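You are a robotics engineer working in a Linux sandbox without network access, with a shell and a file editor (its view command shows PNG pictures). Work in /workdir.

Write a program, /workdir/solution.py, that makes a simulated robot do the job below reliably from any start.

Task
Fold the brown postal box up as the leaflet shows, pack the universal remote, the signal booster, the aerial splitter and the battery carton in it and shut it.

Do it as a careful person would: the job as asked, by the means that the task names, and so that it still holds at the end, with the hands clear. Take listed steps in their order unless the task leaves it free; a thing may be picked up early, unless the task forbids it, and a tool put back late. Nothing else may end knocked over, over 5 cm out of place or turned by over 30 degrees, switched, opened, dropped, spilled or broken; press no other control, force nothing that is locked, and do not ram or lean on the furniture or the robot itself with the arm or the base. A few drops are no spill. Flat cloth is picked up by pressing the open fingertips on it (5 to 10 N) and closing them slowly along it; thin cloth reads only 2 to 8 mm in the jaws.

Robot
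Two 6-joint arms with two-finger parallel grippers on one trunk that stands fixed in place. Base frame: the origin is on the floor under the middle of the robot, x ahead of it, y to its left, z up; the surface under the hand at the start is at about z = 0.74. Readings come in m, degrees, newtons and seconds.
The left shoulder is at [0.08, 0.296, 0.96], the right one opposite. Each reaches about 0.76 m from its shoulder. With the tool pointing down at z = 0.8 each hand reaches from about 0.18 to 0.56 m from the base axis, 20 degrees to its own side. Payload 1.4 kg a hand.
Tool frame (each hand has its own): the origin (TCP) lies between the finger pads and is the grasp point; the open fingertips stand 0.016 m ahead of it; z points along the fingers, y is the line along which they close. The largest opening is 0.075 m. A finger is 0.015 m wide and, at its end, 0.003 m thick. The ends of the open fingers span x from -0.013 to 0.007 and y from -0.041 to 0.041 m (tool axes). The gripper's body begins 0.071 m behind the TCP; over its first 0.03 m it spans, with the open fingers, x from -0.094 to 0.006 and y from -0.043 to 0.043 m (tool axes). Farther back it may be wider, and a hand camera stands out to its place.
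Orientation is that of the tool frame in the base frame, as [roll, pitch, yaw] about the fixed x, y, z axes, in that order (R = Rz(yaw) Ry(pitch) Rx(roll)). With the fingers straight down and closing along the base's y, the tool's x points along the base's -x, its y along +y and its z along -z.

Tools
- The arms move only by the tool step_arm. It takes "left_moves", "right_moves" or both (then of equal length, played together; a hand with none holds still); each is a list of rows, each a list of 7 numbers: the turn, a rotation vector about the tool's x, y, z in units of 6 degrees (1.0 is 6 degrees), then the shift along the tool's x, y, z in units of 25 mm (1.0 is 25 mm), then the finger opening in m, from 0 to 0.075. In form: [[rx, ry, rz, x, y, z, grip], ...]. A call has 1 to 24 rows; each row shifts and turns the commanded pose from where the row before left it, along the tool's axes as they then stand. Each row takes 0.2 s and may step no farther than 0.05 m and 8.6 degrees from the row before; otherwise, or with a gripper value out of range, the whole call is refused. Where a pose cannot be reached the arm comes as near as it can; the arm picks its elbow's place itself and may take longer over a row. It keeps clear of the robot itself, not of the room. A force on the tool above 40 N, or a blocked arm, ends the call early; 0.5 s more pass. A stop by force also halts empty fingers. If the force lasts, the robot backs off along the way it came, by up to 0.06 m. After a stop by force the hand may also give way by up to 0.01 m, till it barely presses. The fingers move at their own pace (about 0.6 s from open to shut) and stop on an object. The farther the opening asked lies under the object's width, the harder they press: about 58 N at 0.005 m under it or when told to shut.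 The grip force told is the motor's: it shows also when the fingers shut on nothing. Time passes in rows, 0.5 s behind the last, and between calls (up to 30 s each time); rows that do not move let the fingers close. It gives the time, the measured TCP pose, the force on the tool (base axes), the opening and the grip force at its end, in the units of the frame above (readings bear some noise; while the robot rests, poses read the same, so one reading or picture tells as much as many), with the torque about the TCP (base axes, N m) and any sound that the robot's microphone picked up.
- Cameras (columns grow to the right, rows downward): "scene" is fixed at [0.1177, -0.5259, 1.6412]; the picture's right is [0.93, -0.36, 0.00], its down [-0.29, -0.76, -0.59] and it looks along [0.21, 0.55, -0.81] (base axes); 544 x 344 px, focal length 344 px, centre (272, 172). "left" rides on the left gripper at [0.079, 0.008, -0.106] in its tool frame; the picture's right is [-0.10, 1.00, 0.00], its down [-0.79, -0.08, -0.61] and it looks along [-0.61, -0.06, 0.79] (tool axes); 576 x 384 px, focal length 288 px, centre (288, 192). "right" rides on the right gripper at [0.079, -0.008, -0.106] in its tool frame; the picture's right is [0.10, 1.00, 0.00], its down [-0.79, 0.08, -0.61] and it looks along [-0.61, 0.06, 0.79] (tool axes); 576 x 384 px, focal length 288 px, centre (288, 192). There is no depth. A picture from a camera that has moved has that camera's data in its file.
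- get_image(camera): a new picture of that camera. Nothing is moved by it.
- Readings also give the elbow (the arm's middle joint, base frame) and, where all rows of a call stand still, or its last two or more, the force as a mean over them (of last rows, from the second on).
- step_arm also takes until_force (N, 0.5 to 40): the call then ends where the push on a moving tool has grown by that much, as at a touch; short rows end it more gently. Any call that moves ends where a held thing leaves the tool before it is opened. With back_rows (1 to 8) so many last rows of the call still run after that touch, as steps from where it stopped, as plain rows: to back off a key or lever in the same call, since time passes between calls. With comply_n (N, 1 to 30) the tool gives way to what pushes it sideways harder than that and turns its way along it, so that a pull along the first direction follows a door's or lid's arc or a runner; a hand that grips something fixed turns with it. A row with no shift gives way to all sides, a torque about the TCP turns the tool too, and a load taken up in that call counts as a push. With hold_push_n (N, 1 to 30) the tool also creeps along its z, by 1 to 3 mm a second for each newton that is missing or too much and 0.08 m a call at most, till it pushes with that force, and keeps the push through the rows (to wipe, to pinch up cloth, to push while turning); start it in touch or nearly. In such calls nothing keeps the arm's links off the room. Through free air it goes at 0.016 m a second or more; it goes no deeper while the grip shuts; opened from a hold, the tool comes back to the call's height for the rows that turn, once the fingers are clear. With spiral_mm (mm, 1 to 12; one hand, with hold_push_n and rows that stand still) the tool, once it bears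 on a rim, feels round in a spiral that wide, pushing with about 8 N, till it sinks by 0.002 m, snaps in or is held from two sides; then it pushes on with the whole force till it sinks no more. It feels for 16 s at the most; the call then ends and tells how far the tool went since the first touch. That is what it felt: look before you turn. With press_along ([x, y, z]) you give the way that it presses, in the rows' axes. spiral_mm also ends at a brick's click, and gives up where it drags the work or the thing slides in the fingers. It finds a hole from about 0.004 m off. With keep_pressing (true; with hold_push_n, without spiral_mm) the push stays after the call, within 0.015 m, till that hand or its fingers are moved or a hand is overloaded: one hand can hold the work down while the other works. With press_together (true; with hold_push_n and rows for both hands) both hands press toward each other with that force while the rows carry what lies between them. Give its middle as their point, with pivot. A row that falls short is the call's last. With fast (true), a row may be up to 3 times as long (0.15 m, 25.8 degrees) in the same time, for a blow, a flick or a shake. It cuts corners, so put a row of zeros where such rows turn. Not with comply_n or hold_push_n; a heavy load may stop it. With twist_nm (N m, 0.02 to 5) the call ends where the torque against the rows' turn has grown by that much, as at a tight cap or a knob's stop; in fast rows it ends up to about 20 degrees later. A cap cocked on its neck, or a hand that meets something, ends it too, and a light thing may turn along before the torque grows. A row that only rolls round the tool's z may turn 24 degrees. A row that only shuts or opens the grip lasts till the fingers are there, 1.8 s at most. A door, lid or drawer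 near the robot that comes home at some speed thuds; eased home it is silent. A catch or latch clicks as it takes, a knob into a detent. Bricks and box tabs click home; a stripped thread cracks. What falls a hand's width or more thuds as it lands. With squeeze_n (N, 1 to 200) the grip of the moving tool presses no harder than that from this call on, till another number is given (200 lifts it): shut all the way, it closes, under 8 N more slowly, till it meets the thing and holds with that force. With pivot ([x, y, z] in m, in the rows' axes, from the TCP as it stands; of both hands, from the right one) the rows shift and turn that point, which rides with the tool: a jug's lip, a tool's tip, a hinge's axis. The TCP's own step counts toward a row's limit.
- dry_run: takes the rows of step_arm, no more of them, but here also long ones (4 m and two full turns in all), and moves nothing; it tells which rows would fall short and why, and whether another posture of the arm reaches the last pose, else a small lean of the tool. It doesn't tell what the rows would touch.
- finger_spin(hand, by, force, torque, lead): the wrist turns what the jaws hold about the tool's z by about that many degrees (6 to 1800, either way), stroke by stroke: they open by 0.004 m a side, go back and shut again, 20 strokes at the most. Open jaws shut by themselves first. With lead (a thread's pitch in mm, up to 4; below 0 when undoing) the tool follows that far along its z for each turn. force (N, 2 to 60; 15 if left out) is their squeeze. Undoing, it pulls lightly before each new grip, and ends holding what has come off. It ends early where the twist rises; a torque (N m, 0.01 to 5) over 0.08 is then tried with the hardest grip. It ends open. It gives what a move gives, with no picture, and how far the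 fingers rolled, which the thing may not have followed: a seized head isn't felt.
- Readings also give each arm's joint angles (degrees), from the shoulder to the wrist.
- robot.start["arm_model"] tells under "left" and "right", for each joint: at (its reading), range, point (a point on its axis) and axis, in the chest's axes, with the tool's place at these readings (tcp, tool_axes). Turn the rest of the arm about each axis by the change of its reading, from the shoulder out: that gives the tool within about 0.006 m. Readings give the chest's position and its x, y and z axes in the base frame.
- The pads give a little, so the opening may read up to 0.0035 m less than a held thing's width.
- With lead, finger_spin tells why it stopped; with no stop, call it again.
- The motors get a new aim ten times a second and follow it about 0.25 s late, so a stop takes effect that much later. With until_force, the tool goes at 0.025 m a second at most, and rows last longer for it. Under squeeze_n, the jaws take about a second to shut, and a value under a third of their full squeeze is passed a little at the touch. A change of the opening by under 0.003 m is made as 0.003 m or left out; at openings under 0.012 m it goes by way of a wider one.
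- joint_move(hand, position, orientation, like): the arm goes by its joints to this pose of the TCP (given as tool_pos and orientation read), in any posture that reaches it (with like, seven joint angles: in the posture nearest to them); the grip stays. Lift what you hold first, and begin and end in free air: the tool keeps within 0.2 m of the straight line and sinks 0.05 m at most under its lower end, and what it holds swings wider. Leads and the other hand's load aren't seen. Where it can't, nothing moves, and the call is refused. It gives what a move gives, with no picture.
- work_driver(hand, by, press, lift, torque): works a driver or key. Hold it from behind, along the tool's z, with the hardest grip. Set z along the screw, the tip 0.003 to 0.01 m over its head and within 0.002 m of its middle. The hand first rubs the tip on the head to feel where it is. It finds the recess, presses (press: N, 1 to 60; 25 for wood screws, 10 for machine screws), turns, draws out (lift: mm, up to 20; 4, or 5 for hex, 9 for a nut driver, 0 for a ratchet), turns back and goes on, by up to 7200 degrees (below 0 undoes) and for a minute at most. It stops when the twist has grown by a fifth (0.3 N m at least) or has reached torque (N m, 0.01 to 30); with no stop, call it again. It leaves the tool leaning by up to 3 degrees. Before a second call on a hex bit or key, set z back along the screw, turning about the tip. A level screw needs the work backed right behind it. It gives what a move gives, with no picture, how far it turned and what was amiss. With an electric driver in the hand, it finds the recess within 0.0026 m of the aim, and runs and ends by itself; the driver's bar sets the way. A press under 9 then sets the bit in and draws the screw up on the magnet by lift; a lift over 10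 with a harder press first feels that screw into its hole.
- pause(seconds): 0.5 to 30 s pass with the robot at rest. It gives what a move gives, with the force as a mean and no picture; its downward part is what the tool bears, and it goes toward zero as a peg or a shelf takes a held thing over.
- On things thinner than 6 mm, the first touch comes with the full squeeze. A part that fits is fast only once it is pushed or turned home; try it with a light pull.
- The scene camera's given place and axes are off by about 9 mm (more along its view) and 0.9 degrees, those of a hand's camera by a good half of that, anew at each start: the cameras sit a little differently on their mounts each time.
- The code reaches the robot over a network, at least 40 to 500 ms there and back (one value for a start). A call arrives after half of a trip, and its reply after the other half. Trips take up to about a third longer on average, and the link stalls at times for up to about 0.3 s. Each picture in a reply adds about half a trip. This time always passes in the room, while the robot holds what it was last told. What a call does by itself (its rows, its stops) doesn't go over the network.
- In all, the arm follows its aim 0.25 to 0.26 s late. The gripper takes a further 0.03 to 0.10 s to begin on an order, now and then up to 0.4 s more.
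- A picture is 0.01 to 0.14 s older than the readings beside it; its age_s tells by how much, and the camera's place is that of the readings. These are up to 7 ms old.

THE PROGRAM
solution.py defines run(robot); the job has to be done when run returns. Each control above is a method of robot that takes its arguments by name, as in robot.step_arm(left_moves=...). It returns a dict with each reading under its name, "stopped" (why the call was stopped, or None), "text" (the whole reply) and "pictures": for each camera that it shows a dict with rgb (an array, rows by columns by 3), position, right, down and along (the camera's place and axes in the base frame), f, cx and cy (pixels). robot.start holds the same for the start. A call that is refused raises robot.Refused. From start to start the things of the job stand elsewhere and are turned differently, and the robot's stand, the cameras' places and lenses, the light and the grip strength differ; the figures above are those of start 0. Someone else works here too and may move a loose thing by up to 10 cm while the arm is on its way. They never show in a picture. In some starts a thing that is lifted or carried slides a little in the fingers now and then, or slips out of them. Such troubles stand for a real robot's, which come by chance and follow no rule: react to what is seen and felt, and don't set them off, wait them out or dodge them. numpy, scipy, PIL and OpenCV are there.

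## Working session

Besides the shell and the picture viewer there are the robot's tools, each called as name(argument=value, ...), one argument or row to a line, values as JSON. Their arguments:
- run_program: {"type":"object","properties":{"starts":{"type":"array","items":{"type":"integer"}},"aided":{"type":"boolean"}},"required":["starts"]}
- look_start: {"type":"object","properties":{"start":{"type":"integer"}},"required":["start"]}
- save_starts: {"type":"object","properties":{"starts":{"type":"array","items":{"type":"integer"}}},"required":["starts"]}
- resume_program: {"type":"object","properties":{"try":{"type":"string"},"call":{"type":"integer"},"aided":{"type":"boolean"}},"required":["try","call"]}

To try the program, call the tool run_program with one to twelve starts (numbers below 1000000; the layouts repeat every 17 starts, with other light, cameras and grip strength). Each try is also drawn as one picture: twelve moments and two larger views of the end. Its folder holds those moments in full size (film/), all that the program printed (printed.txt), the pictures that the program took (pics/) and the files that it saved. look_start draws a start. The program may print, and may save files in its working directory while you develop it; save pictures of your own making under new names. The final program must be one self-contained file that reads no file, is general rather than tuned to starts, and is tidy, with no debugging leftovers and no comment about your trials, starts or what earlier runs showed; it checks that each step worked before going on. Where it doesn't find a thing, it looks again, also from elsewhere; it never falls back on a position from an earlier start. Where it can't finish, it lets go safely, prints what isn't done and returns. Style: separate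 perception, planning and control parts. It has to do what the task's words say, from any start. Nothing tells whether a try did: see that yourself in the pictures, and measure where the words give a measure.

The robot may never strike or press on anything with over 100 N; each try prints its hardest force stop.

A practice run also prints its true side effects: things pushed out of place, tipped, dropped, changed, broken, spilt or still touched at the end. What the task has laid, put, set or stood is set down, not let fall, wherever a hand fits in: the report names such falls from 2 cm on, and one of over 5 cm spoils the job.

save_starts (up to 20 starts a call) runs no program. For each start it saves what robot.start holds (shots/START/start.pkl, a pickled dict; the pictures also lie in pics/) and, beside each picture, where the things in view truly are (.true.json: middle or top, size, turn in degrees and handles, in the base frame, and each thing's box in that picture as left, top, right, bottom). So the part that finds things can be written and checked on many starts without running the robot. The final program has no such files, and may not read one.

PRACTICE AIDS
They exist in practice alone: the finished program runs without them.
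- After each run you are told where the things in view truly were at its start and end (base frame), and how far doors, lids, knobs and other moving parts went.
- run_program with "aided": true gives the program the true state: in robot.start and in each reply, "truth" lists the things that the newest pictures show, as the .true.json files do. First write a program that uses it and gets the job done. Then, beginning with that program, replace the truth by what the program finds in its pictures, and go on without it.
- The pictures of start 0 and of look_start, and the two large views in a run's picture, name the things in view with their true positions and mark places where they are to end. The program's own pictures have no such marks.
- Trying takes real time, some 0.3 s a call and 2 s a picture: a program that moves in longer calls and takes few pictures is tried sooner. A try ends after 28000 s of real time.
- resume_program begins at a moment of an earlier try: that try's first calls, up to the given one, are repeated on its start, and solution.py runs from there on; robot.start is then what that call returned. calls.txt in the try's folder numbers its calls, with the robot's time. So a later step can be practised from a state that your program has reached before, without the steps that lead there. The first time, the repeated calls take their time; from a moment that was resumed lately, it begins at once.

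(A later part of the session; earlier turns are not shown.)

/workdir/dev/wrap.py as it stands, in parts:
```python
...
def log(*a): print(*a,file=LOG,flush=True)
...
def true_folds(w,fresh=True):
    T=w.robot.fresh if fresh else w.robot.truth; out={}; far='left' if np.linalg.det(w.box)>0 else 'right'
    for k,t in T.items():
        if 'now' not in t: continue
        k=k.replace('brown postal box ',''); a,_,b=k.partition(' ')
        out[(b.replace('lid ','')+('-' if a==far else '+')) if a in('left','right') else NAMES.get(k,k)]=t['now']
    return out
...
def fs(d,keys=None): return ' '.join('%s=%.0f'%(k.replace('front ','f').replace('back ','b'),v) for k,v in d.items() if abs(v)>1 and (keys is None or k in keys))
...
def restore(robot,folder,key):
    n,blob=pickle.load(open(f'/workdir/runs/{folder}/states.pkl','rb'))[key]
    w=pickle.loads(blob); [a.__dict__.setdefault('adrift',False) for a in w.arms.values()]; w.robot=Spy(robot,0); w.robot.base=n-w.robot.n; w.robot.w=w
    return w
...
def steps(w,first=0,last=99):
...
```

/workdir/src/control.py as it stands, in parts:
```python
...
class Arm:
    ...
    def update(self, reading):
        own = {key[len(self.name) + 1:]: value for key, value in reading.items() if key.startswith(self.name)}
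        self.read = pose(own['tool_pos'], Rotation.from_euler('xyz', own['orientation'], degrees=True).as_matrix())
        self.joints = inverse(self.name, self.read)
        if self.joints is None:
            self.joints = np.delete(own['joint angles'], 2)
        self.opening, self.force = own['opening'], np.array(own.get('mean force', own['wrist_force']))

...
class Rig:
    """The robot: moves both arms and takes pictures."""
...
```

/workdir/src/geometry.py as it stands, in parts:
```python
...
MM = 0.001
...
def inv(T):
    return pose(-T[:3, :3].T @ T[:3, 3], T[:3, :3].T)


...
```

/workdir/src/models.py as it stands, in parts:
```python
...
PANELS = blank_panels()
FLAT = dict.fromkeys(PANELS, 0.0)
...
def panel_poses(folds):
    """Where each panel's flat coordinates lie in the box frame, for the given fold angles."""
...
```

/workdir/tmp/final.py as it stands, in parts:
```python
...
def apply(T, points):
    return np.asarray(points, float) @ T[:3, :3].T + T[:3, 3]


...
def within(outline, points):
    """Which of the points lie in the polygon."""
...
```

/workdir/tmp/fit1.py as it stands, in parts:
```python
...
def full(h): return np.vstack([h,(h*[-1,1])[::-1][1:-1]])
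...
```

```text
start 76: the program ran to its end; ended at 970 s after 556 calls; force stops 0; side effects: none; picture: runs/085_start76/film.png
truly, at the start (base frame, m): brown postal box middle [0.484, -0.038, 0.741], turned 166.0 degrees; universal remote middle [0.585, 0.243, 0.749], turned -122.0 degrees; brown postal box inside top [0.484, -0.04, 0.743], turned 166.0 degrees; signal booster middle [0.361, -0.453, 0.751], turned -3.0 degrees; aerial splitter middle [0.636, -0.262, 0.748], turned -102.0 degrees; battery carton middle [0.351, 0.227, 0.748], turned 82.0 degrees; brown postal box right side middle [0.362, -0.007, 0.741], turned to 0.0 degrees (shut 90.0, open 0.0); brown postal box right front ear middle [0.389, 0.097, 0.741], turned to -0.0 degrees (shut 90.0, open 0.0); brown postal box right back ear middle [0.336, -0.109, 0.741], turned to 0.0 degrees (shut 90.0, open 0.0); brown postal box right lid wing middle [0.32, -0.213, 0.741], turned to 0.0 degrees (shut 90.0, open 0.0); brown postal box front wall middle [0.511, 0.065, 0.741], turned to -0.0 degrees (shut 90.0, open 0.0); brown postal box back wall middle [0.458, -0.141, 0.741], turned to -0.0 degrees (shut 90.0, open 0.0); brown postal box lid middle [0.433, -0.239, 0.741], turned to 0.0 degrees (shut 90.0, open 0.0); brown postal box wall top middle [0.518, 0.092, 0.741], turned to -0.0 degrees (shut 90.0, open 0.0); brown postal box inner wall middle [0.524, 0.119, 0.741], turned to -0.0 degrees (shut 90.0, open 0.0); brown postal box lid flap middle [0.409, -0.332, 0.741], turned to 0.0 degrees (shut 90.0, open 0.0)
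truly, at the end (base frame, m): brown postal box middle [0.391, 0.065, 0.741], turned 180.0 degrees; universal remote middle [0.398, 0.105, 0.752], turned -90.0 degrees; brown postal box inside top [0.391, 0.063, 0.743], turned 180.0 degrees; signal booster middle [0.442, 0.054, 0.754], turned 103.0 degrees; aerial splitter middle [0.33, 0.059, 0.751], turned -100.0 degrees; battery carton middle [0.373, 0.035, 0.751], turned -180.0 degrees; brown postal box wall top middle [0.392, 0.144, 0.791], turned to 90.3 degrees (shut 90.0, open 0.0); brown postal box front wall middle [0.392, 0.147, 0.766], turned to 89.4 degrees (shut 90.0, open 0.0); brown postal box inner wall middle [0.392, 0.14, 0.766], turned to 88.9 degrees (shut 90.0, open 0.0); brown postal box lid flap middle [0.39, -0.065, 0.919], turned to 64.8 degrees (shut 90.0, open 0.0); brown postal box right lid wing middle [0.294, -0.054, 0.838], turned to 93.7 degrees (shut 90.0, open 0.0); brown postal box lid middle [0.39, -0.073, 0.833], turned to 64.9 degrees (shut 90.0, open 0.0); brown postal box right side middle [0.289, 0.066, 0.766], turned to 89.2 degrees (shut 90.0, open 0.0); brown postal box left lid wing middle [0.485, -0.055, 0.838], turned to 97.6 degrees (shut 90.0, open 0.0); brown postal box back wall middle [0.39, -0.04, 0.749], turned to 17.9 degrees (shut 90.0, open 0.0); brown postal box right back ear middle [0.316, -0.009, 0.766], turned to 96.5 degrees (shut 90.0, open 0.0)
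truly, parts that move: brown postal box right side turns from 90 (shut) to 0 (open) degrees: 0 at the start, 0 to 157.7 on the way, 89.2 at the end; brown postal box right front ear turns from 90 (shut) to 0 (open) degrees: -0 at the start, -67.9 to 155.1 on the way, 89.6 at the end; brown postal box right back ear turns from 90 (shut) to 0 (open) degrees: 0 at the start, -67.9 to 164.8 on the way, 96.5 at the end; brown postal box right lid wing turns from 90 (shut) to 0 (open) degrees: 0 at the start, 0 to 166.9 on the way, 93.7 at the end; brown postal box front wall turns from 90 (shut) to 0 (open) degrees: -0 at the start, -0.1 to 90.7 on the way, 89.4 at the end; brown postal box back wall turns from 90 (shut) to 0 (open) degrees: -0 at the start, -0.1 to 41.2 on the way, 17.9 at the end; brown postal box lid turns from 90 (shut) to 0 (open) degrees: 0 at the start, 0 to 110.9 on the way, 64.9 at the end; brown postal box wall top turns from 90 (shut) to 0 (open) degrees: -0 at the start, -0 to 98 on the way, 90.3 at the end
FAILED 16 ['[244] folding and locking the front wall: the double wall is not between the fingers', '[464] shutting the lid: the box is not where, or not as, it was last seen', '[491] shutting the lid: the box is not where, or not as, it was last seen', '[510] shutting the lid: the box is not where, or not as, it was last seen', '[529] shutting the lid: the box is not where, or not as, it was last seen', '[548] shutting the lid: the box is not where, or not as, it was last seen']

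start 77: the program ran to its end; ended at 760 s after 458 calls; force stops 0; side effects: none; picture: runs/085_start77/film.png
truly, at the start (base frame, m): brown postal box middle [0.499, 0.039, 0.741], turned 167.0 degrees; universal remote middle [0.713, 0.33, 0.749], turned 151.0 degrees; brown postal box inside top [0.499, 0.038, 0.743], turned 167.0 degrees; signal booster middle [0.583, -0.364, 0.751], turned 38.0 degrees; aerial splitter middle [0.352, -0.393, 0.748], turned 171.0 degrees; battery carton middle [0.468, 0.328, 0.748], turned -60.0 degrees; brown postal box right lid wing middle [0.337, -0.138, 0.741], turned to 0.0 degrees (shut 90.0, open 0.0); brown postal box lid middle [0.451, -0.162, 0.741], turned to 0.0 degrees (shut 90.0, open 0.0); brown postal box lid flap middle [0.428, -0.256, 0.741], turned to 0.0 degrees (shut 90.0, open 0.0); brown postal box right back ear middle [0.352, -0.034, 0.741], turned to 0.0 degrees (shut 90.0, open 0.0); brown postal box back wall middle [0.474, -0.064, 0.741], turned to -0.0 degrees (shut 90.0, open 0.0); brown postal box left lid wing middle [0.563, -0.192, 0.741], turned to 0.0 degrees (shut 90.0, open 0.0); brown postal box right side middle [0.376, 0.069, 0.741], turned to 0.0 degrees (shut 90.0, open 0.0); brown postal box left back ear middle [0.597, -0.093, 0.741], turned to 0.0 degrees (shut 90.0, open 0.0); brown postal box left side middle [0.622, 0.01, 0.741], turned to 0.0 degrees (shut 90.0, open 0.0); brown postal box right front ear middle [0.401, 0.173, 0.741], turned to -0.0 degrees (shut 90.0, open 0.0)
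truly, at the end (base frame, m): brown postal box middle [0.378, 0.041, 0.741], turned 180.0 degrees; universal remote middle [0.381, 0.07, 0.752], turned 89.0 degrees; brown postal box wall top middle [0.378, 0.119, 0.791], turned to 90.3 degrees (shut 90.0, open 0.0); brown postal box front wall middle [0.378, 0.122, 0.766], turned to 89.4 degrees (shut 90.0, open 0.0); brown postal box lid flap middle [0.378, 0.111, 0.767], turned to 85.9 degrees (shut 90.0, open 0.0); brown postal box right side middle [0.277, 0.041, 0.766], turned to 90.2 degrees (shut 90.0, open 0.0); brown postal box right lid wing middle [0.281, 0.036, 0.77], turned to 90.4 degrees (shut 90.0, open 0.0); brown postal box lid middle [0.378, 0.033, 0.789], turned to 93.8 degrees (shut 90.0, open 0.0); brown postal box back wall middle [0.378, -0.042, 0.766], turned to 87.5 degrees (shut 90.0, open 0.0); brown postal box left side middle [0.48, 0.04, 0.766], turned to 89.4 degrees (shut 90.0, open 0.0)
truly, parts that move: brown postal box right lid wing turns from 90 (shut) to 0 (open) degrees: 0 at the start, 0 to 165.8 on the way, 90.4 at the end; brown postal box lid turns from 90 (shut) to 0 (open) degrees: 0 at the start, 0 to 93.8 on the way, 93.8 at the end; brown postal box lid flap turns from 90 (shut) to 0 (open) degrees: 0 at the start, 0 to 125.9 on the way, 85.9 at the end; brown postal box right back ear turns from 90 (shut) to 0 (open) degrees: 0 at the start, -68.9 to 163 on the way, 90 at the end; brown postal box back wall turns from 90 (shut) to 0 (open) degrees: -0 at the start, -0 to 90.5 on the way, 87.5 at the end; brown postal box left lid wing turns from 90 (shut) to 0 (open) degrees: 0 at the start, 0 to 172 on the way, 95.7 at the end; brown postal box right side turns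 from 90 (shut) to 0 (open) degrees: 0 at the start, 0 to 158 on the way, 90.2 at the end; brown postal box left back ear turns from 90 (shut) to 0 (open) degrees: 0 at the start, -71 to 166.5 on the way, 89.4 at the end
OK 16 [] flap=86 wing+=90 fear+=90 lid=94 side+=90 inner=89 rim=90 bear+=90 front=89 wing-=96 back=88 bear-=89 side-=89 fear-=90

start 78: the program ran to its end; ended at 951 s after 493 calls; force stops 0; side effects: none; picture: runs/085_start78/film.png
truly, at the start (base frame, m): brown postal box middle [0.477, 0.044, 0.741], turned -22.0 degrees; universal remote middle [0.414, 0.37, 0.749], turned 121.0 degrees; brown postal box inside top [0.478, 0.046, 0.743], turned -22.0 degrees; signal booster middle [0.53, -0.235, 0.751], turned -69.0 degrees; aerial splitter middle [0.345, -0.188, 0.748], turned -57.0 degrees; battery carton middle [0.513, 0.482, 0.748], turned -163.0 degrees; brown postal box left back ear middle [0.398, 0.189, 0.741], turned to 0.0 degrees (shut 90.0, open 0.0); brown postal box left lid wing middle [0.446, 0.282, 0.741], turned to 0.0 degrees (shut 90.0, open 0.0); brown postal box left side middle [0.36, 0.09, 0.741], turned to 0.0 degrees (shut 90.0, open 0.0); brown postal box left front ear middle [0.32, -0.01, 0.741], turned to -0.0 degrees (shut 90.0, open 0.0); brown postal box back wall middle [0.516, 0.143, 0.741], turned to -0.0 degrees (shut 90.0, open 0.0); brown postal box inner wall middle [0.418, -0.106, 0.741], turned to -0.0 degrees (shut 90.0, open 0.0); brown postal box wall top middle [0.428, -0.081, 0.741], turned to -0.0 degrees (shut 90.0, open 0.0); brown postal box front wall middle [0.438, -0.055, 0.741], turned to -0.0 degrees (shut 90.0, open 0.0); brown postal box lid middle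 [0.553, 0.237, 0.741], turned to 0.0 degrees (shut 90.0, open 0.0); brown postal box lid flap middle [0.588, 0.327, 0.741], turned to 0.0 degrees (shut 90.0, open 0.0)
truly, at the end (base frame, m): brown postal box wall top middle [0.408, -0.121, 0.79], turned to 91.1 degrees (shut 90.0, open 0.0); brown postal box front wall middle [0.408, -0.124, 0.766], turned to 89.4 degrees (shut 90.0, open 0.0); brown postal box inner wall middle [0.408, -0.117, 0.766], turned to 88.0 degrees (shut 90.0, open 0.0); brown postal box lid flap middle [0.409, -0.112, 0.768], turned to 86.5 degrees (shut 90.0, open 0.0); brown postal box back wall middle [0.415, 0.04, 0.766], turned to 87.7 degrees (shut 90.0, open 0.0); brown postal box left side middle [0.31, -0.038, 0.766], turned to 90.2 degrees (shut 90.0, open 0.0); brown postal box left lid wing middle [0.315, -0.034, 0.77], turned to 90.3 degrees (shut 90.0, open 0.0); brown postal box lid middle [0.412, -0.035, 0.789], turned to 93.2 degrees (shut 90.0, open 0.0); brown postal box right side middle [0.513, -0.047, 0.766], turned to 89.4 degrees (shut 90.0, open 0.0)
truly, parts that move: brown postal box left back ear turns from 90 (shut) to 0 (open) degrees: 0 at the start, -68.5 to 164.4 on the way, 89.5 at the end; brown postal box left lid wing turns from 90 (shut) to 0 (open) degrees: 0 at the start, 0 to 163.7 on the way, 90.3 at the end; brown postal box left side turns from 90 (shut) to 0 (open) degrees: 0 at the start, 0 to 157.9 on the way, 90.2 at the end; brown postal box left front ear turns from 90 (shut) to 0 (open) degrees: -0 at the start, -68.5 to 149.2 on the way, 89.6 at the end; brown postal box back wall turns from 90 (shut) to 0 (open) degrees: -0 at the start, -0 to 90.5 on the way, 87.7 at the end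; brown postal box inner wall turns from 90 (shut) to 0 (open) degrees: -0 at the start, -0 to 109.8 on the way, 88 at the end; brown postal box wall top turns from 90 (shut) to 0 (open) degrees: -0 at the start, -0 to 98.1 on the way, 91.1 at the end; brown postal box front wall turns from 90 (shut) to 0 (open) degrees: -0 at the start, -0.1 to 90.6 on the way, 89.4 at the end
OK 16 [] wing+=90 bear+=90 side+=90 inner=88 lid=93 rim=91 back=88 flap=86 front=89 fear+=90 bear-=89 wing-=97 side-=89 fear-=90

start 79: the program ran to its end; ended at 783 s after 468 calls; force stops 0; side effects: none; picture: runs/085_start79/film.png
truly, at the start (base frame, m): brown postal box middle [0.387, -0.045, 0.741], turned 169.0 degrees; universal remote middle [0.417, 0.315, 0.749], turned 64.0 degrees; brown postal box inside top [0.387, -0.047, 0.743], turned 169.0 degrees; signal booster middle [0.233, -0.449, 0.751], turned -36.0 degrees; aerial splitter middle [0.513, -0.398, 0.748], turned 40.0 degrees; battery carton middle [0.239, 0.331, 0.748], turned 75.0 degrees; brown postal box right front ear middle [0.284, 0.084, 0.741], turned to -0.0 degrees (shut 90.0, open 0.0); brown postal box right side middle [0.263, -0.022, 0.741], turned to 0.0 degrees (shut 90.0, open 0.0); brown postal box front wall middle [0.407, 0.059, 0.741], turned to -0.0 degrees (shut 90.0, open 0.0); brown postal box wall top middle [0.412, 0.086, 0.741], turned to -0.0 degrees (shut 90.0, open 0.0); brown postal box inner wall middle [0.418, 0.113, 0.741], turned to -0.0 degrees (shut 90.0, open 0.0); brown postal box right back ear middle [0.244, -0.126, 0.741], turned to 0.0 degrees (shut 90.0, open 0.0); brown postal box back wall middle [0.367, -0.15, 0.741], turned to -0.0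 degrees (shut 90.0, open 0.0); brown postal box right lid wing middle [0.234, -0.23, 0.741], turned to 0.0 degrees (shut 90.0, open 0.0); brown postal box lid middle [0.348, -0.249, 0.741], turned to 0.0 degrees (shut 90.0, open 0.0); brown postal box left back ear middle [0.491, -0.173, 0.741], turned to 0.0 degrees (shut 90.0, open 0.0)
truly, at the end (base frame, m): brown postal box middle [0.416, 0.019, 0.741], turned 180.0 degrees; universal remote middle [0.421, 0.048, 0.752], turned 89.0 degrees; brown postal box inside top [0.416, 0.017, 0.743], turned 180.0 degrees; battery carton middle [0.395, -0.009, 0.751], turned -1.0 degrees; brown postal box wall top middle [0.417, 0.097, 0.791], turned to 90.3 degrees (shut 90.0, open 0.0); brown postal box front wall middle [0.417, 0.101, 0.766], turned to 89.4 degrees (shut 90.0, open 0.0); brown postal box lid flap middle [0.417, 0.089, 0.765], turned to 86.0 degrees (shut 90.0, open 0.0); brown postal box right back ear middle [0.342, -0.059, 0.766], turned to 89.7 degrees (shut 90.0, open 0.0); brown postal box back wall middle [0.416, -0.064, 0.766], turned to 88.1 degrees (shut 90.0, open 0.0); brown postal box right side middle [0.315, 0.02, 0.766], turned to 89.5 degrees (shut 90.0, open 0.0); brown postal box right lid wing middle [0.32, 0.015, 0.769], turned to 90.4 degrees (shut 90.0, open 0.0); brown postal box lid middle [0.416, 0.012, 0.788], turned to 93.8 degrees (shut 90.0, open 0.0); brown postal box left side middle [0.518, 0.018, 0.766], turned to 89.5 degrees (shut 90.0, open 0.0)
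truly, parts that move: brown postal box right front ear turns from 90 (shut) to 0 (open) degrees: -0 at the start, -63.3 to 162.5 on the way, 89.6 at the end; brown postal box right side turns from 90 (shut) to 0 (open) degrees: 0 at the start, 0 to 156.3 on the way, 89.5 at the end; brown postal box front wall turns from 90 (shut) to 0 (open) degrees: -0 at the start, -0.1 to 90.5 on the way, 89.4 at the end; brown postal box wall top turns from 90 (shut) to 0 (open) degrees: -0 at the start, -0 to 97.6 on the way, 90.3 at the end; brown postal box inner wall turns from 90 (shut) to 0 (open) degrees: -0 at the start, -0 to 108.5 on the way, 88.8 at the end; brown postal box right back ear turns from 90 (shut) to 0 (open) degrees: 0 at the start, -63.3 to 162.3 on the way, 89.7 at the end; brown postal box back wall turns from 90 (shut) to 0 (open) degrees: -0 at the start, -0 to 90.5 on the way, 88.1 at the end; brown postal box right lid wing turns from 90 (shut) to 0 (open) degrees: 0 at the start, 0 to 165.8 on the way, 90.4 at the end
OK 16 [] flap=86 lid=94 wing+=90 wing-=95 back=88 bear+=90 fear+=90 inner=89 bear-=90 rim=90 side+=90 front=89 side-=90 fear-=90

start 80: the program ran to its end; ended at 788 s after 465 calls; force stops 0; side effects: none; picture: runs/085_start80/film.png
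truly, at the start (base frame, m): brown postal box middle [0.376, -0.057, 0.741], turned 168.0 degrees; universal remote middle [0.489, 0.348, 0.749], turned -30.0 degrees; brown postal box inside top [0.376, -0.059, 0.743], turned 168.0 degrees; signal booster middle [0.447, -0.497, 0.751], turned 140.0 degrees; aerial splitter middle [0.31, -0.442, 0.748], turned 18.0 degrees; battery carton middle [0.216, 0.128, 0.748], turned 5.0 degrees; brown postal box right front ear middle [0.275, 0.074, 0.741], turned to -0.0 degrees (shut 90.0, open 0.0); brown postal box right side middle [0.253, -0.031, 0.741], turned to 0.0 degrees (shut 90.0, open 0.0); brown postal box front wall middle [0.398, 0.047, 0.741], turned to -0.0 degrees (shut 90.0, open 0.0); brown postal box lid middle [0.334, -0.26, 0.741], turned to 0.0 degrees (shut 90.0, open 0.0); brown postal box wall top middle [0.404, 0.074, 0.741], turned to -0.0 degrees (shut 90.0, open 0.0); brown postal box inner wall middle [0.409, 0.101, 0.741], turned to -0.0 degrees (shut 90.0, open 0.0); brown postal box right lid wing middle [0.22, -0.239, 0.741], turned to 0.0 degrees (shut 90.0, open 0.0); brown postal box lid flap middle [0.314, -0.354, 0.741], turned to 0.0 degrees (shut 90.0, open 0.0); brown postal box back wall middle [0.354, -0.161, 0.741], turned to -0.0 degrees (shut 90.0, open 0.0); brown postal box right back ear middle [0.231, -0.135, 0.741], turned to 0.0 degrees (shut 90.0, open 0.0)
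truly, at the end (base frame, m): brown postal box middle [0.424, 0.038, 0.741], turned -178.0 degrees; universal remote middle [0.428, 0.07, 0.752], turned -87.0 degrees; brown postal box wall top middle [0.421, 0.116, 0.791], turned to 90.2 degrees (shut 90.0, open 0.0); brown postal box front wall middle [0.421, 0.12, 0.766], turned to 89.4 degrees (shut 90.0, open 0.0); brown postal box inner wall middle [0.421, 0.113, 0.766], turned to 89.0 degrees (shut 90.0, open 0.0); brown postal box lid flap middle [0.421, 0.108, 0.766], turned to 86.2 degrees (shut 90.0, open 0.0); brown postal box back wall middle [0.427, -0.044, 0.766], turned to 88.0 degrees (shut 90.0, open 0.0); brown postal box right side middle [0.323, 0.034, 0.766], turned to 89.9 degrees (shut 90.0, open 0.0); brown postal box lid middle [0.424, 0.031, 0.788], turned to 93.6 degrees (shut 90.0, open 0.0); brown postal box left side middle [0.526, 0.042, 0.766], turned to 89.5 degrees (shut 90.0, open 0.0)
truly, parts that move: brown postal box right front ear turns from 90 (shut) to 0 (open) degrees: -0 at the start, -69.6 to 143.8 on the way, 89.6 at the end; brown postal box right side turns from 90 (shut) to 0 (open) degrees: 0 at the start, 0 to 158.2 on the way, 89.9 at the end; brown postal box front wall turns from 90 (shut) to 0 (open) degrees: -0 at the start, -0.1 to 90.7 on the way, 89.4 at the end; brown postal box lid turns from 90 (shut) to 0 (open) degrees: 0 at the start, 0 to 93.6 on the way, 93.6 at the end; brown postal box wall top turns from 90 (shut) to 0 (open) degrees: -0 at the start, -0 to 97.2 on the way, 90.2 at the end; brown postal box inner wall turns from 90 (shut) to 0 (open) degrees: -0 at the start, -0 to 110.3 on the way, 89 at the end; brown postal box right lid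 wing turns from 90 (shut) to 0 (open) degrees: 0 at the start, 0 to 171.1 on the way, 91.1 at the end; brown postal box lid flap turns from 90 (shut) to 0 (open) degrees: 0 at the start, 0 to 121.4 on the way, 86.2 at the end
OK 16 [] flap=86 lid=94 wing+=91 wing-=96 back=88 bear+=90 bear-=90 inner=89 fear+=90 rim=90 side+=90 front=89 side-=90 fear-=90

start 81: the program ran to its end; ended at 825 s after 483 calls; force stops 0; side effects: none; picture: runs/085_start81/film.png
truly, at the start (base frame, m): brown postal box middle [0.487, 0.007, 0.741], turned -171.0 degrees; universal remote middle [0.593, 0.29, 0.749], turned 134.0 degrees; brown postal box inside top [0.487, 0.005, 0.743], turned -171.0 degrees; signal booster middle [0.435, -0.37, 0.751], turned -108.0 degrees; aerial splitter middle [0.392, -0.464, 0.748], turned 79.0 degrees; battery carton middle [0.455, 0.29, 0.748], turned -10.0 degrees; brown postal box right front ear middle [0.346, 0.094, 0.741], turned to -0.0 degrees (shut 90.0, open 0.0); brown postal box right back ear middle [0.378, -0.117, 0.741], turned to 0.0 degrees (shut 90.0, open 0.0); brown postal box inner wall middle [0.463, 0.166, 0.741], turned to -0.0 degrees (shut 90.0, open 0.0); brown postal box wall top middle [0.467, 0.139, 0.741], turned to -0.0 degrees (shut 90.0, open 0.0); brown postal box front wall middle [0.471, 0.112, 0.741], turned to -0.0 degrees (shut 90.0, open 0.0); brown postal box right side middle [0.362, -0.012, 0.741], turned to 0.0 degrees (shut 90.0, open 0.0); brown postal box right lid wing middle [0.404, -0.219, 0.741], turned to 0.0 degrees (shut 90.0, open 0.0); brown postal box back wall middle [0.503, -0.098, 0.741], turned to -0.0 degrees (shut 90.0, open 0.0); brown postal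 box lid middle [0.518, -0.198, 0.741], turned to 0.0 degrees (shut 90.0, open 0.0); brown postal box left front ear middle [0.595, 0.132, 0.741], turned to -0.0 degrees (shut 90.0, open 0.0)
truly, at the end (base frame, m): brown postal box middle [0.402, 0.04, 0.741], turned -179.0 degrees; universal remote middle [0.407, 0.071, 0.752], turned 90.0 degrees; brown postal box wall top middle [0.4, 0.118, 0.79], turned to 90.7 degrees (shut 90.0, open 0.0); brown postal box front wall middle [0.4, 0.122, 0.766], turned to 89.4 degrees (shut 90.0, open 0.0); brown postal box inner wall middle [0.4, 0.114, 0.766], turned to 88.5 degrees (shut 90.0, open 0.0); brown postal box lid flap middle [0.4, 0.11, 0.767], turned to 86.2 degrees (shut 90.0, open 0.0); brown postal box right side middle [0.3, 0.038, 0.766], turned to 90.3 degrees (shut 90.0, open 0.0); brown postal box back wall middle [0.403, -0.043, 0.766], turned to 87.7 degrees (shut 90.0, open 0.0); brown postal box lid middle [0.402, 0.033, 0.789], turned to 93.5 degrees (shut 90.0, open 0.0); brown postal box left side middle [0.503, 0.042, 0.766], turned to 89.4 degrees (shut 90.0, open 0.0)
truly, parts that move: brown postal box right front ear turns from 90 (shut) to 0 (open) degrees: -0 at the start, -68.7 to 154 on the way, 89.6 at the end; brown postal box right back ear turns from 90 (shut) to 0 (open) degrees: 0 at the start, -68.6 to 160.4 on the way, 89.5 at the end; brown postal box inner wall turns from 90 (shut) to 0 (open) degrees: -0 at the start, -0.1 to 107.9 on the way, 88.5 at the end; brown postal box wall top turns from 90 (shut) to 0 (open) degrees: -0 at the start, -0 to 97.9 on the way, 90.7 at the end; brown postal box front wall turns from 90 (shut) to 0 (open) degrees: -0 at the start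, -0.1 to 90.6 on the way, 89.4 at the end; brown postal box right side turns from 90 (shut) to 0 (open) degrees: 0 at the start, 0 to 157.9 on the way, 90.3 at the end; brown postal box right lid wing turns from 90 (shut) to 0 (open) degrees: 0 at the start, 0 to 165.4 on the way, 90.3 at the end; brown postal box back wall turns from 90 (shut) to 0 (open) degrees: -0 at the start, -0 to 90.5 on the way, 87.7 at the end
OK 16 [] wing+=90 bear+=90 inner=88 fear+=90 flap=86 rim=91 lid=94 front=89 back=88 side+=90 side-=89 fear-=90 bear-=89 wing-=96

start 82: the program ran to its end; ended at 1027 s after 490 calls; force stops 0; side effects: none; picture: runs/085_start82/film.png
truly, at the start (base frame, m): brown postal box middle [0.422, -0.027, 0.741], turned 158.0 degrees; universal remote middle [0.444, 0.287, 0.749], turned -119.0 degrees; brown postal box inside top [0.421, -0.028, 0.743], turned 158.0 degrees; signal booster middle [0.436, -0.39, 0.751], turned 3.0 degrees; aerial splitter middle [0.388, -0.526, 0.748], turned 155.0 degrees; battery carton middle [0.574, 0.4, 0.748], turned -130.0 degrees; brown postal box lid middle [0.343, -0.219, 0.741], turned to -0.0 degrees (shut 90.0, open 0.0); brown postal box back wall middle [0.382, -0.125, 0.741], turned to -0.0 degrees (shut 90.0, open 0.0); brown postal box right lid wing middle [0.235, -0.178, 0.741], turned to 0.0 degrees (shut 90.0, open 0.0); brown postal box lid flap middle [0.307, -0.308, 0.741], turned to 0.0 degrees (shut 90.0, open 0.0); brown postal box left lid wing middle [0.45, -0.265, 0.741], turned to 0.0 degrees (shut 90.0, open 0.0); brown postal box right back ear middle [0.265, -0.077, 0.741], turned to 0.0 degrees (shut 90.0, open 0.0); brown postal box left back ear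 middle [0.498, -0.172, 0.741], turned to 0.0 degrees (shut 90.0, open 0.0); brown postal box right side middle [0.305, 0.021, 0.741], turned to 0.0 degrees (shut 90.0, open 0.0); brown postal box right front ear middle [0.346, 0.12, 0.741], turned to -0.0 degrees (shut 90.0, open 0.0); brown postal box left side middle [0.539, -0.074, 0.741], turned to 0.0 degrees (shut 90.0, open 0.0)
truly, at the end (base frame, m): brown postal box middle [0.401, 0.02, 0.741], turned 180.0 degrees; universal remote middle [0.407, 0.05, 0.752], turned -91.0 degrees; brown postal box inside top [0.401, 0.019, 0.743], turned 180.0 degrees; battery carton middle [0.382, -0.009, 0.751], turned 180.0 degrees; brown postal box wall top middle [0.402, 0.099, 0.79], turned to 90.7 degrees (shut 90.0, open 0.0); brown postal box front wall middle [0.402, 0.102, 0.766], turned to 89.4 degrees (shut 90.0, open 0.0); brown postal box inner wall middle [0.402, 0.095, 0.766], turned to 88.4 degrees (shut 90.0, open 0.0); brown postal box lid flap middle [0.401, 0.091, 0.765], turned to 85.2 degrees (shut 90.0, open 0.0); brown postal box back wall middle [0.4, -0.062, 0.766], turned to 87.6 degrees (shut 90.0, open 0.0); brown postal box right side middle [0.3, 0.021, 0.766], turned to 90.3 degrees (shut 90.0, open 0.0); brown postal box lid middle [0.401, 0.013, 0.788], turned to 94.5 degrees (shut 90.0, open 0.0); brown postal box left side middle [0.503, 0.019, 0.766], turned to 89.6 degrees (shut 90.0, open 0.0)
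truly, parts that move: brown postal box lid turns from 90 (shut) to 0 (open) degrees: -0 at the start, -0 to 94.5 on the way, 94.5 at the end; brown postal box back wall turns from 90 (shut) to 0 (open) degrees: -0 at the start, -0 to 90.5 on the way, 87.6 at the end; brown postal box right lid wing turns from 90 (shut) to 0 (open) degrees: 0 at the start, 0 to 165.4 on the way, 90.9 at the end; brown postal box lid flap turns from 90 (shut) to 0 (open) degrees: 0 at the start, 0 to 121.2 on the way, 85.2 at the end; brown postal box left lid wing turns from 90 (shut) to 0 (open) degrees: 0 at the start, 0 to 171 on the way, 96.4 at the end; brown postal box right back ear turns from 90 (shut) to 0 (open) degrees: 0 at the start, -70.5 to 159.1 on the way, 89.5 at the end; brown postal box left back ear turns from 90 (shut) to 0 (open) degrees: 0 at the start, -40.4 to 168.3 on the way, 89.5 at the end; brown postal box right side turns from 90 (shut) to 0 (open) degrees: 0 at the start, 0 to 158.5 on the way, 90.3 at the end
OK 16 ['[44] looking the table over: the pictures of the flat box do not agree'] flap=85 lid=94 wing+=91 wing-=96 fear+=90 back=88 bear+=90 bear-=90 inner=88 rim=91 side+=90 front=89 side-=90 fear-=90
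```

```bash
cd /workdir; grep -a "== .* 1[45] pack" runs/085_start76/log.txt | cut -c1-250; W=190 tmp/lg 085_start76 445 464 | sed -e 's/\(bear\|side\|fear\)[+-]=\(89\|90\) //g'; echo; W=150 tmp/lg 085_start79 440 451
```

```text
== [427] t732 14 packing the signal booster: box(400,30,-91) wing+=94 flap=65 bear+=89 fear+=90 wing-=98 inner=89 side+=90 rim=90 bear-=86 front=89 side-=89 fear-=90 mote[ -6. -31.  12.]/-1 rton[21. 28. 11.]/-1 ster[-49.  34.  14.]/-1
== [444] t761 15 packing the aerial splitter: box(402,31,-91) wing+=94 flap=65 bear+=81 fear+=90 wing-=98 inner=89 side+=89 rim=90 bear-=86 front=89 side-=89 fear-=90 mote[ -7. -31.  12.]/-1 rton[18. 28. 11.]/0 ster[-49.  34.  14.]/-1 tter[56. 31. 11
 [445] t762 stand_by/rise 1 r p[326.9 4.3 116.4] F[1 0 1] o75.0 
 [446] t765 stand_by/reach 11 r p[290.7 -348.6 200.2] F[3 -0 1] o75.0 
 [447] t767 carry_out/shut_lid 9 l p[395.3 126.7 113.2] F[-3 -0 0] o0.0 
 [448] LOOK l sup 171 ag 0 shift [0.3 0.1 1.4] dbox [0.9 0.6] be [0.3 0.4] -0.1 | true rim=90 front=89 inner=89 bear-=86 bear+=81 flap=65 | off {'bear+': 
 [449] t769 shut_lid/press 2 l p[392.6 126.3 75.5] F[-0 -0 2] o0.0 
 [450] t771 shut_lid/press 7 l p[395 127.2 60.6] F[0 0 13] o0.0 
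 [451] t774 shut_lid/swing_lid 14 r p[298.6 -203.3 83.1] F[0 -1 1] o40.0 
 [452] LOOK r sup 162 ag 8 shift [0.6 0 0.5] dbox [1.2 0.6] be [1.5 1] -0.3 | true rim=90 front=89 inner=89 wing+=94 flap=65 | off {}
 [453] t777 shut_lid/swing_lid 7 r p[295.1 -202.7 33] F[-1 -3 8] o2.0 G50 
 [454] t780 shut_lid/swing_lid 11 r p[296.4 -132.1 132.7] F[-1 -5 -1] o2.0 G50 
 [455] t784 shut_lid/swing_lid 13 r p[295.6 -185.7 77] F[2 2 -2] o40.0 
 [456] t785 shut_lid/swing_lid 5 r p[299.2 -184.6 166.7] F[0 0 -1] o40.0 
 [457] t789 shut_lid/sweep_lid 14 r p[389.5 -296.9 149.7] F[-4 1 -0] o0.0 
 [458] t794 shut_lid/sweep_lid 24 r p[386.9 -51.5 142.5] F[-1 -9 7] o0.0 
 [459] t796 shut_lid/sweep_lid 5 r p[387.9 2.3 106.4] F[-4 -4 2] o0.0 
 [460] t799 carry_out/shut_lid 11 l p[393.4 151.5 180.2] F[-0 0 -2] o50.0 
 [461] LOOK l sup 163 ag 9 shift [1.2 0.1 -5.3] dbox [4.1 -6.2] be [5.6 -5.2] -0.1 | true lid=107 flap=65 wing+=111 wing-=120 back=41 bear+=160 rim=90 bear-=152 inner=89 | off {'lid
 [462] t803 carry_out/shut_lid 15 l p[385.9 109 124.7] F[3 -1 -0] o48.0 
 [463] t806 carry_out/shut_lid 10 r p[384.5 -85.6 36.1] F[-1 -1 3] o0.0 
 [464] LOOK r sup 10 ag 42 shift [0 0 0] dbox [0 0] be [5.4 10.9] 0.9 | true back=18 lid=76 rim=90 bear+=94 inner=89 bear-=87 front=89 wing+=94 wing-=98 | off {'back': 82, 'lid': 66
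TROUBLE shutting the lid: the box is not where, or not as, it was last seen [('shut_lid', 512), ('look', 51)]

 [440] t720 shut_lid/swing_lid 14 r p[320.6 -218.7 87] F[-0 -0 1] o40.0 
 [441] LOOK r sup 177 ag 1 shift [0.4 -0.5 0.3] dbox [0.5 -1.7] be [0.2 -1] 0.3 | true rim=90 front=89 inner=89 wing+=93 fear-=90 fear+=90 flap=64 sid
 [442] t723 shut_lid/swing_lid 7 r p[317.8 -214.9 35.9] F[-2 -2 3] o2.2 G50 
 [443] t726 shut_lid/swing_lid 11 r p[311.3 -137.9 128.8] F[-2 -4 0] o2.2 G50 
 [444] t729 shut_lid/swing_lid 11 r p[317.3 -195.3 80.2] F[3 1 -1] o40.0 
 [445] t731 shut_lid/swing_lid 5 r p[320.2 -193.2 168.6] F[0 1 -2] o40.0 
 [446] t734 shut_lid/sweep_lid 13 r p[414.5 -314.8 150.6] F[-4 3 -0] o0.0 
 [447] t739 shut_lid/sweep_lid 24 r p[408.3 -71.9 161.5] F[-0 -1 2] o0.0 
 [448] t741 shut_lid/sweep_lid 6 r p[404.5 -8.9 118.3] F[-6 -4 3] o0.0 
 [449] t744 carry_out/shut_lid 11 l p[417.9 129.6 176.2] F[-0 -1 -2] o50.0 
 [450] LOOK l sup 165 ag 16 shift [0.2 -0.1 1.3] dbox [0.2 1] be [0.4 -0] -0.7 | true lid=52 flap=64 wing+=90 back=90 wing-=97 bear+=90 rim=90 bear-=9
 [451] t748 carry_out/shut_lid 16 l p[415.5 74.5 117.4] F[4 -2 1] o49.0 
```

View /workdir/runs/085_start76/film.png

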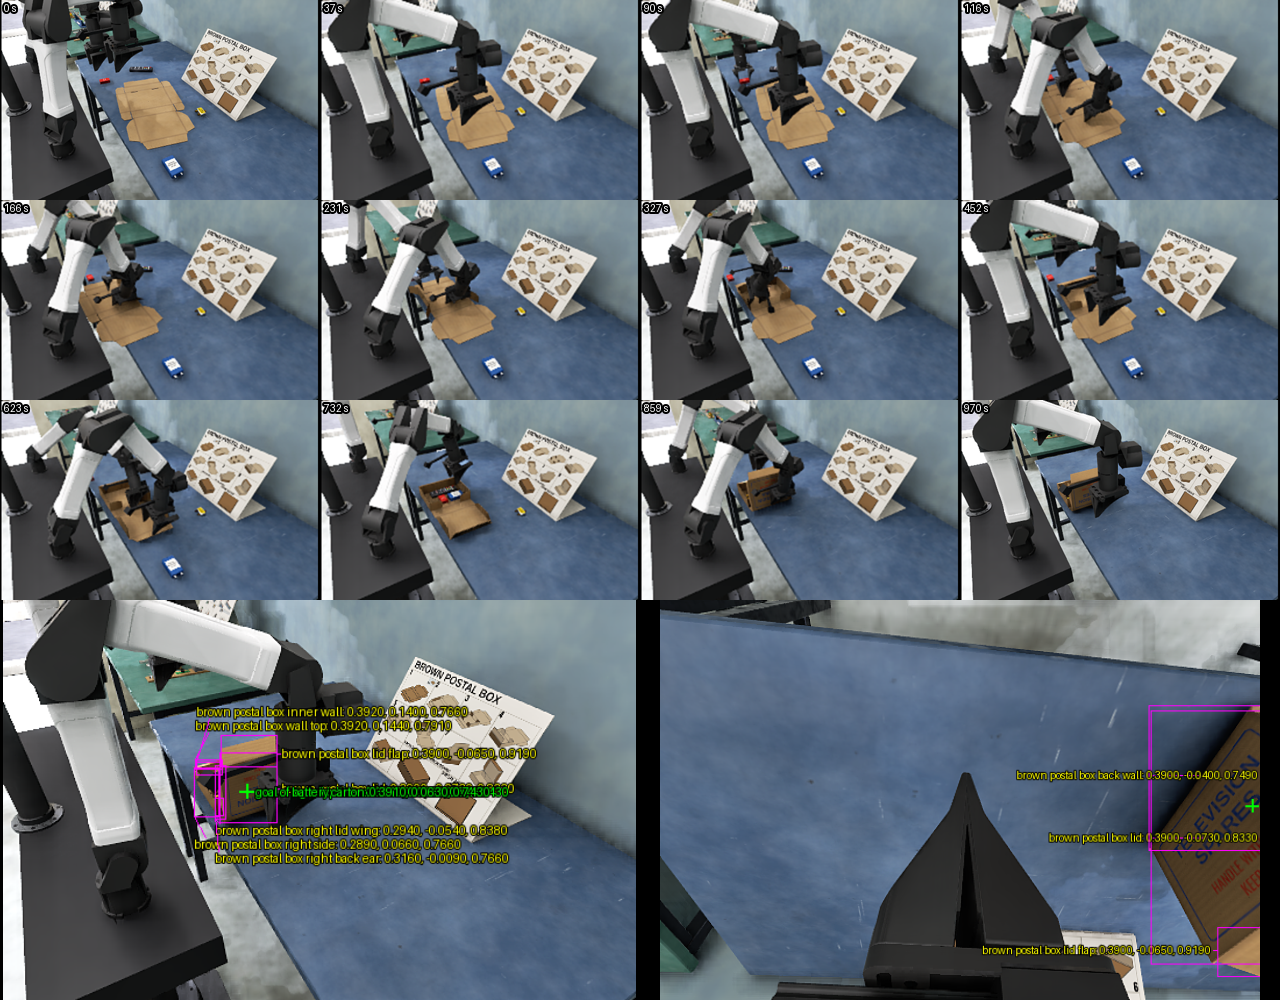

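```bash
cd /workdir && cat > dev/slow.py <<'EOF'
"""Splits the moves of some functions into single aims and logs the true folds after each."""
from wrap import *
import control
_move=Rig.move; SLOW=[]
def move(w,plans,step=0.03,rest=0,by_joints=False,**o):
    who=traceback.extract_stack()[-2].name
    if who not in SLOW or len(plans)>1: return _move(w,plans,step,rest,by_joints,**o)
    (arm,aims),=plans.items(); aims=aims if isinstance(aims,list) else [aims]
    for i,a in enumerate(aims):
        _move(w,{arm:a},step,rest if i==len(aims)-1 else 0,by_joints,**o)
        tf={}
        for cam in (w.front_hand.name,'scene'):
            if not all(k in tf for k in('back','lid')):
                q=w.robot.get_image(camera=cam); tf.update(true_folds(w))
        log('     TRUE',who,i,fs(tf,['back','lid','wing+','wing-','back ear+','back ear-','flap']))
Rig.move=move
EOF
cat > solution.py <<'EOF'
import sys; sys.path.insert(0,'/workdir/dev')
from slow import *
def run(robot):
    w=restore(robot,'085_start76',16); W[0]=w
    SLOW.extend(['swing_lid','sweep_lid']); job.ATTEMPTS=1
    steps(w,16,16)
EOF
```

```text
(no output)
```

resume_program(
  try="085_start76",
  call=444,
  aided=true,
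)

```text
start 76: the program ran to its end; ended at 868 s after 115 calls; force stops 0; side effects: none; picture: runs/086_start76/film.png
truly, at the start (base frame, m): brown postal box middle [0.484, -0.038, 0.741], turned 166.0 degrees; universal remote middle [0.585, 0.243, 0.749], turned -122.0 degrees; brown postal box inside top [0.484, -0.04, 0.743], turned 166.0 degrees; signal booster middle [0.361, -0.453, 0.751], turned -3.0 degrees; aerial splitter middle [0.636, -0.262, 0.748], turned -102.0 degrees; battery carton middle [0.351, 0.227, 0.748], turned 82.0 degrees; brown postal box right side middle [0.362, -0.007, 0.741], turned to 0.0 degrees (shut 90.0, open 0.0); brown postal box right front ear middle [0.389, 0.097, 0.741], turned to -0.0 degrees (shut 90.0, open 0.0); brown postal box right back ear middle [0.336, -0.109, 0.741], turned to 0.0 degrees (shut 90.0, open 0.0); brown postal box right lid wing middle [0.32, -0.213, 0.741], turned to 0.0 degrees (shut 90.0, open 0.0); brown postal box front wall middle [0.511, 0.065, 0.741], turned to -0.0 degrees (shut 90.0, open 0.0); brown postal box back wall middle [0.458, -0.141, 0.741], turned to -0.0 degrees (shut 90.0, open 0.0); brown postal box lid middle [0.433, -0.239, 0.741], turned to 0.0 degrees (shut 90.0, open 0.0); brown postal box wall top middle [0.518, 0.092, 0.741], turned to -0.0 degrees (shut 90.0, open 0.0); brown postal box inner wall middle [0.524, 0.119, 0.741], turned to -0.0 degrees (shut 90.0, open 0.0); brown postal box lid flap middle [0.409, -0.332, 0.741], turned to 0.0 degrees (shut 90.0, open 0.0)
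truly, at the end (base frame, m): brown postal box middle [0.391, 0.035, 0.741], turned 179.0 degrees; universal remote middle [0.398, 0.066, 0.752], turned -91.0 degrees; brown postal box wall top middle [0.392, 0.114, 0.791], turned to 90.3 degrees (shut 90.0, open 0.0); brown postal box front wall middle [0.392, 0.117, 0.766], turned to 89.4 degrees (shut 90.0, open 0.0); brown postal box lid flap middle [0.392, 0.106, 0.77], turned to 87.2 degrees (shut 90.0, open 0.0); brown postal box right side middle [0.289, 0.036, 0.766], turned to 89.2 degrees (shut 90.0, open 0.0); brown postal box back wall middle [0.39, -0.047, 0.766], turned to 87.7 degrees (shut 90.0, open 0.0); brown postal box lid middle [0.391, 0.028, 0.79], turned to 92.5 degrees (shut 90.0, open 0.0); brown postal box left side middle [0.493, 0.034, 0.766], turned to 89.2 degrees (shut 90.0, open 0.0)
truly, parts that move: brown postal box right side turns from 90 (shut) to 0 (open) degrees: 0 at the start, 0 to 157.7 on the way, 89.2 at the end; brown postal box right front ear turns from 90 (shut) to 0 (open) degrees: -0 at the start, -67.9 to 155.1 on the way, 89.6 at the end; brown postal box right back ear turns from 90 (shut) to 0 (open) degrees: 0 at the start, -67.9 to 164.8 on the way, 89.4 at the end; brown postal box right lid wing turns from 90 (shut) to 0 (open) degrees: 0 at the start, 0 to 166.9 on the way, 90.5 at the end; brown postal box front wall turns from 90 (shut) to 0 (open) degrees: -0 at the start, -0.1 to 90.7 on the way, 89.4 at the end; brown postal box back wall turns from 90 (shut) to 0 (open) degrees: -0 at the start, -0.1 to 90.5 on the way, 87.7 at the end; brown postal box lid turns from 90 (shut) to 0 (open) degrees: 0 at the start, 0 to 92.5 on the way, 92.5 at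 the end; brown postal box wall top turns from 90 (shut) to 0 (open) degrees: -0 at the start, -0 to 98 on the way, 90.3 at the end
OK 16 [] side+=89 bear+=89 fear+=90 rim=90 inner=89 back=88 front=89 bear-=90 side-=89 fear-=90 flap=87 wing+=90 lid=92 wing-=98
```

```bash
cd /workdir && grep -a "TRUE" runs/086_start76/log.txt | cut -c10-120; sed -n '/^PANELS/,/^FLAT/p' src/models.py; sed -n '/^def side_panels/,/^PANELS/p' src/models.py | head -5
```

```text
 swing_lid 0 wing+=94 flap=65
 swing_lid 1 wing+=90 flap=65
 swing_lid 0 wing+=90 lid=3 flap=65
 swing_lid 1 wing+=90 lid=8 flap=65
 swing_lid 2 wing+=90 lid=10 flap=65
 swing_lid 3 wing+=90 lid=12 flap=65
 swing_lid 4 wing+=90 lid=15 flap=65
 swing_lid 5 wing+=90 lid=18 flap=65 bear+=81
 swing_lid 6 wing+=90 lid=23 flap=65 bear+=82
 swing_lid 7 wing+=90 lid=27 flap=65 bear+=82
 swing_lid 0 wing+=90 lid=27 flap=65 bear+=82
 swing_lid 1 wing+=90 lid=24 flap=65 bear+=82
 swing_lid 2 wing+=90 lid=20 flap=65
 swing_lid 3 wing+=90 lid=16 flap=65
 swing_lid 4 wing+=90 lid=12 flap=65
 swing_lid 5 wing+=90 lid=9 flap=65
 swing_lid 0 wing+=90 flap=65 lid=9
 sweep_lid 0 flap=65 lid=9 wing+=90 wing-=98
 sweep_lid 1 flap=65 lid=9 wing-=98
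 sweep_lid 2 flap=65 lid=9 wing+=90 wing-=98
 sweep_lid 3 flap=65 lid=11 wing-=98 wing+=90
 sweep_lid 4 flap=65 lid=17 wing-=98 wing+=90
 sweep_lid 5 flap=65 lid=24 wing-=98 wing+=90
 sweep_lid 6 flap=65 lid=39 wing-=98 wing+=90
 sweep_lid 7 flap=65 lid=42 wing+=90 wing-=98
 sweep_lid 8 lid=43 flap=65 wing-=98 wing+=90
 sweep_lid 9 lid=42 flap=65 wing+=90 wing-=98 back=68
 sweep_lid 10 lid=42 flap=65 wing+=90 wing-=98 back=80
 sweep_lid 11 lid=42 flap=65 wing+=90 back=90 wing-=98
 sweep_lid 12 lid=52 flap=65 back=90 wing+=90 wing-=98
PANELS = blank_panels()
FLAT = dict.fromkeys(PANELS, 0.0)
```

```bash
cd /workdir; sed -n '/^def blank_panels/,/^PANELS/p' src/models.py; cd tmp; cat > t.py <<'EOF'
from sv import *
# lowest height at which the wing's edge crosses the ear's plane, against the ear's top there
ear=PANELS['back ear+'][3]; print('ear',ear/MM); print('wing',PANELS['wing+'][3]/MM)
F={**FLAT,'side+':90,'back ear+':86,'wing+':92}
O=PANELS['wing+'][3]; pts=np.vstack([np.linspace(a,b,60) for a,b in zip(O,np.roll(O,-1,0))]); pts=np.c_[pts,np.full(len(pts),.0015)]
print('back: first lid angle at which the wing touches the ear')
for b in range(10,91,5):
    out=None
    for l in range(0,130):
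        P=panel_poses({**F,'back':b,'lid':l}); q=apply(inv(P['back ear+'])@P['wing+'],pts)
        if (within(ear,q[:,:2])&(np.abs(q[:,2]-.0015)<.0015)).any(): out=l; break
    print(b,out,end=' | ')
EOF
python t.py
```

```text
def blank_panels():
    """name: (parent, a point of its crease, the crease's axis, outline) on the flat blank, in m."""
    def both(half):
        return half + [(-x, y) for x, y in reversed(half)]

    panels = {
        'floor': (None, (0, 0), EX, both([(103, -81.7), (103, 81.6)])),
        'front': ('floor', (0, -81.7), -EX, both([(103, -130.7), (103, -81.7)])),
        'rim': ('front', (0, -130.7), -EX, both([(99, -137.5), (99, -130.7)])),
        'inner': ('rim', (0, -137.5), -EX,
                  both([(39, -185.3), (41, -188.3), (71, -188.3), (73, -185.3), (96.1, -185.3), (98.9, -137.5)])),
        'back': ('floor', (0, 81.6), EX, both([(103, 81.6), (103, 130.6)])),
        'lid': ('back', (0, 130.6), EX, both([(96.8, 130.6), (96.8, 283.5)])),
        'flap': ('lid', (0, 283.5), EX, both([(92.7, 283.5), (80.8, 325)])),
    }
    for s, tag in ((1, '+'), (-1, '-')):
        for name, parent, (x, y), axis, outline in (
                ('side', 'floor', (101.5, 0), -s * EY, [(101.5, -78.3), (150.8, -78.3), (150.8, 78.3), (101.5, 78.3)]),
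                ('front ear', 'side' + tag, (0, -78.3), -EX,
                 [(104, -139), (138.6, -139), (148.8, -118.7), (148.8, -78.3), (104, -78.3)]),
                ('back ear', 'side' + tag, (0, 78.3), EX,
                 [(104, 78.3), (149, 78.3), (149, 114.6), (138.9, 134.8), (104, 134.7)]),
                ('wing', 'lid', (96.8, 0), -s * EY,
                 [(96.8, 136), (112.6, 142.6), (125.5, 157.7), (138.4, 181.7), (138.4, 261.5), (96.8, 278.2)])):
            panels[name + tag] = (parent, (s * x, y), axis, [(s * u, v) for u, v in outline][::s])
    return {name: (parent, vec(*crease, CARD / 2) * MM, axis, np.array(outline) * MM)
            for name, (parent, crease, axis, outline) in panels.items()}


PANELS = blank_panels()
ear [[104.   78.3]
 [149.   78.3]
 [149.  114.6]
 [138.9 134.8]
 [104.  134.7]]
wing [[ 96.8 136. ]
 [112.6 142.6]
 [125.5 157.7]
 [138.4 181.7]
 [138.4 261.5]
 [ 96.8 278.2]]
back: first lid angle at which the wing touches the ear
10 93 | 15 90 | 20 87 | 25 84 | 30 80 | 35 77 | 40 73 | 45 69 | 50 66 | 55 63 | 60 60 | 65 56 | 70 54 | 75 55 | 80 59 | 85 71 | 90 115 | 
```

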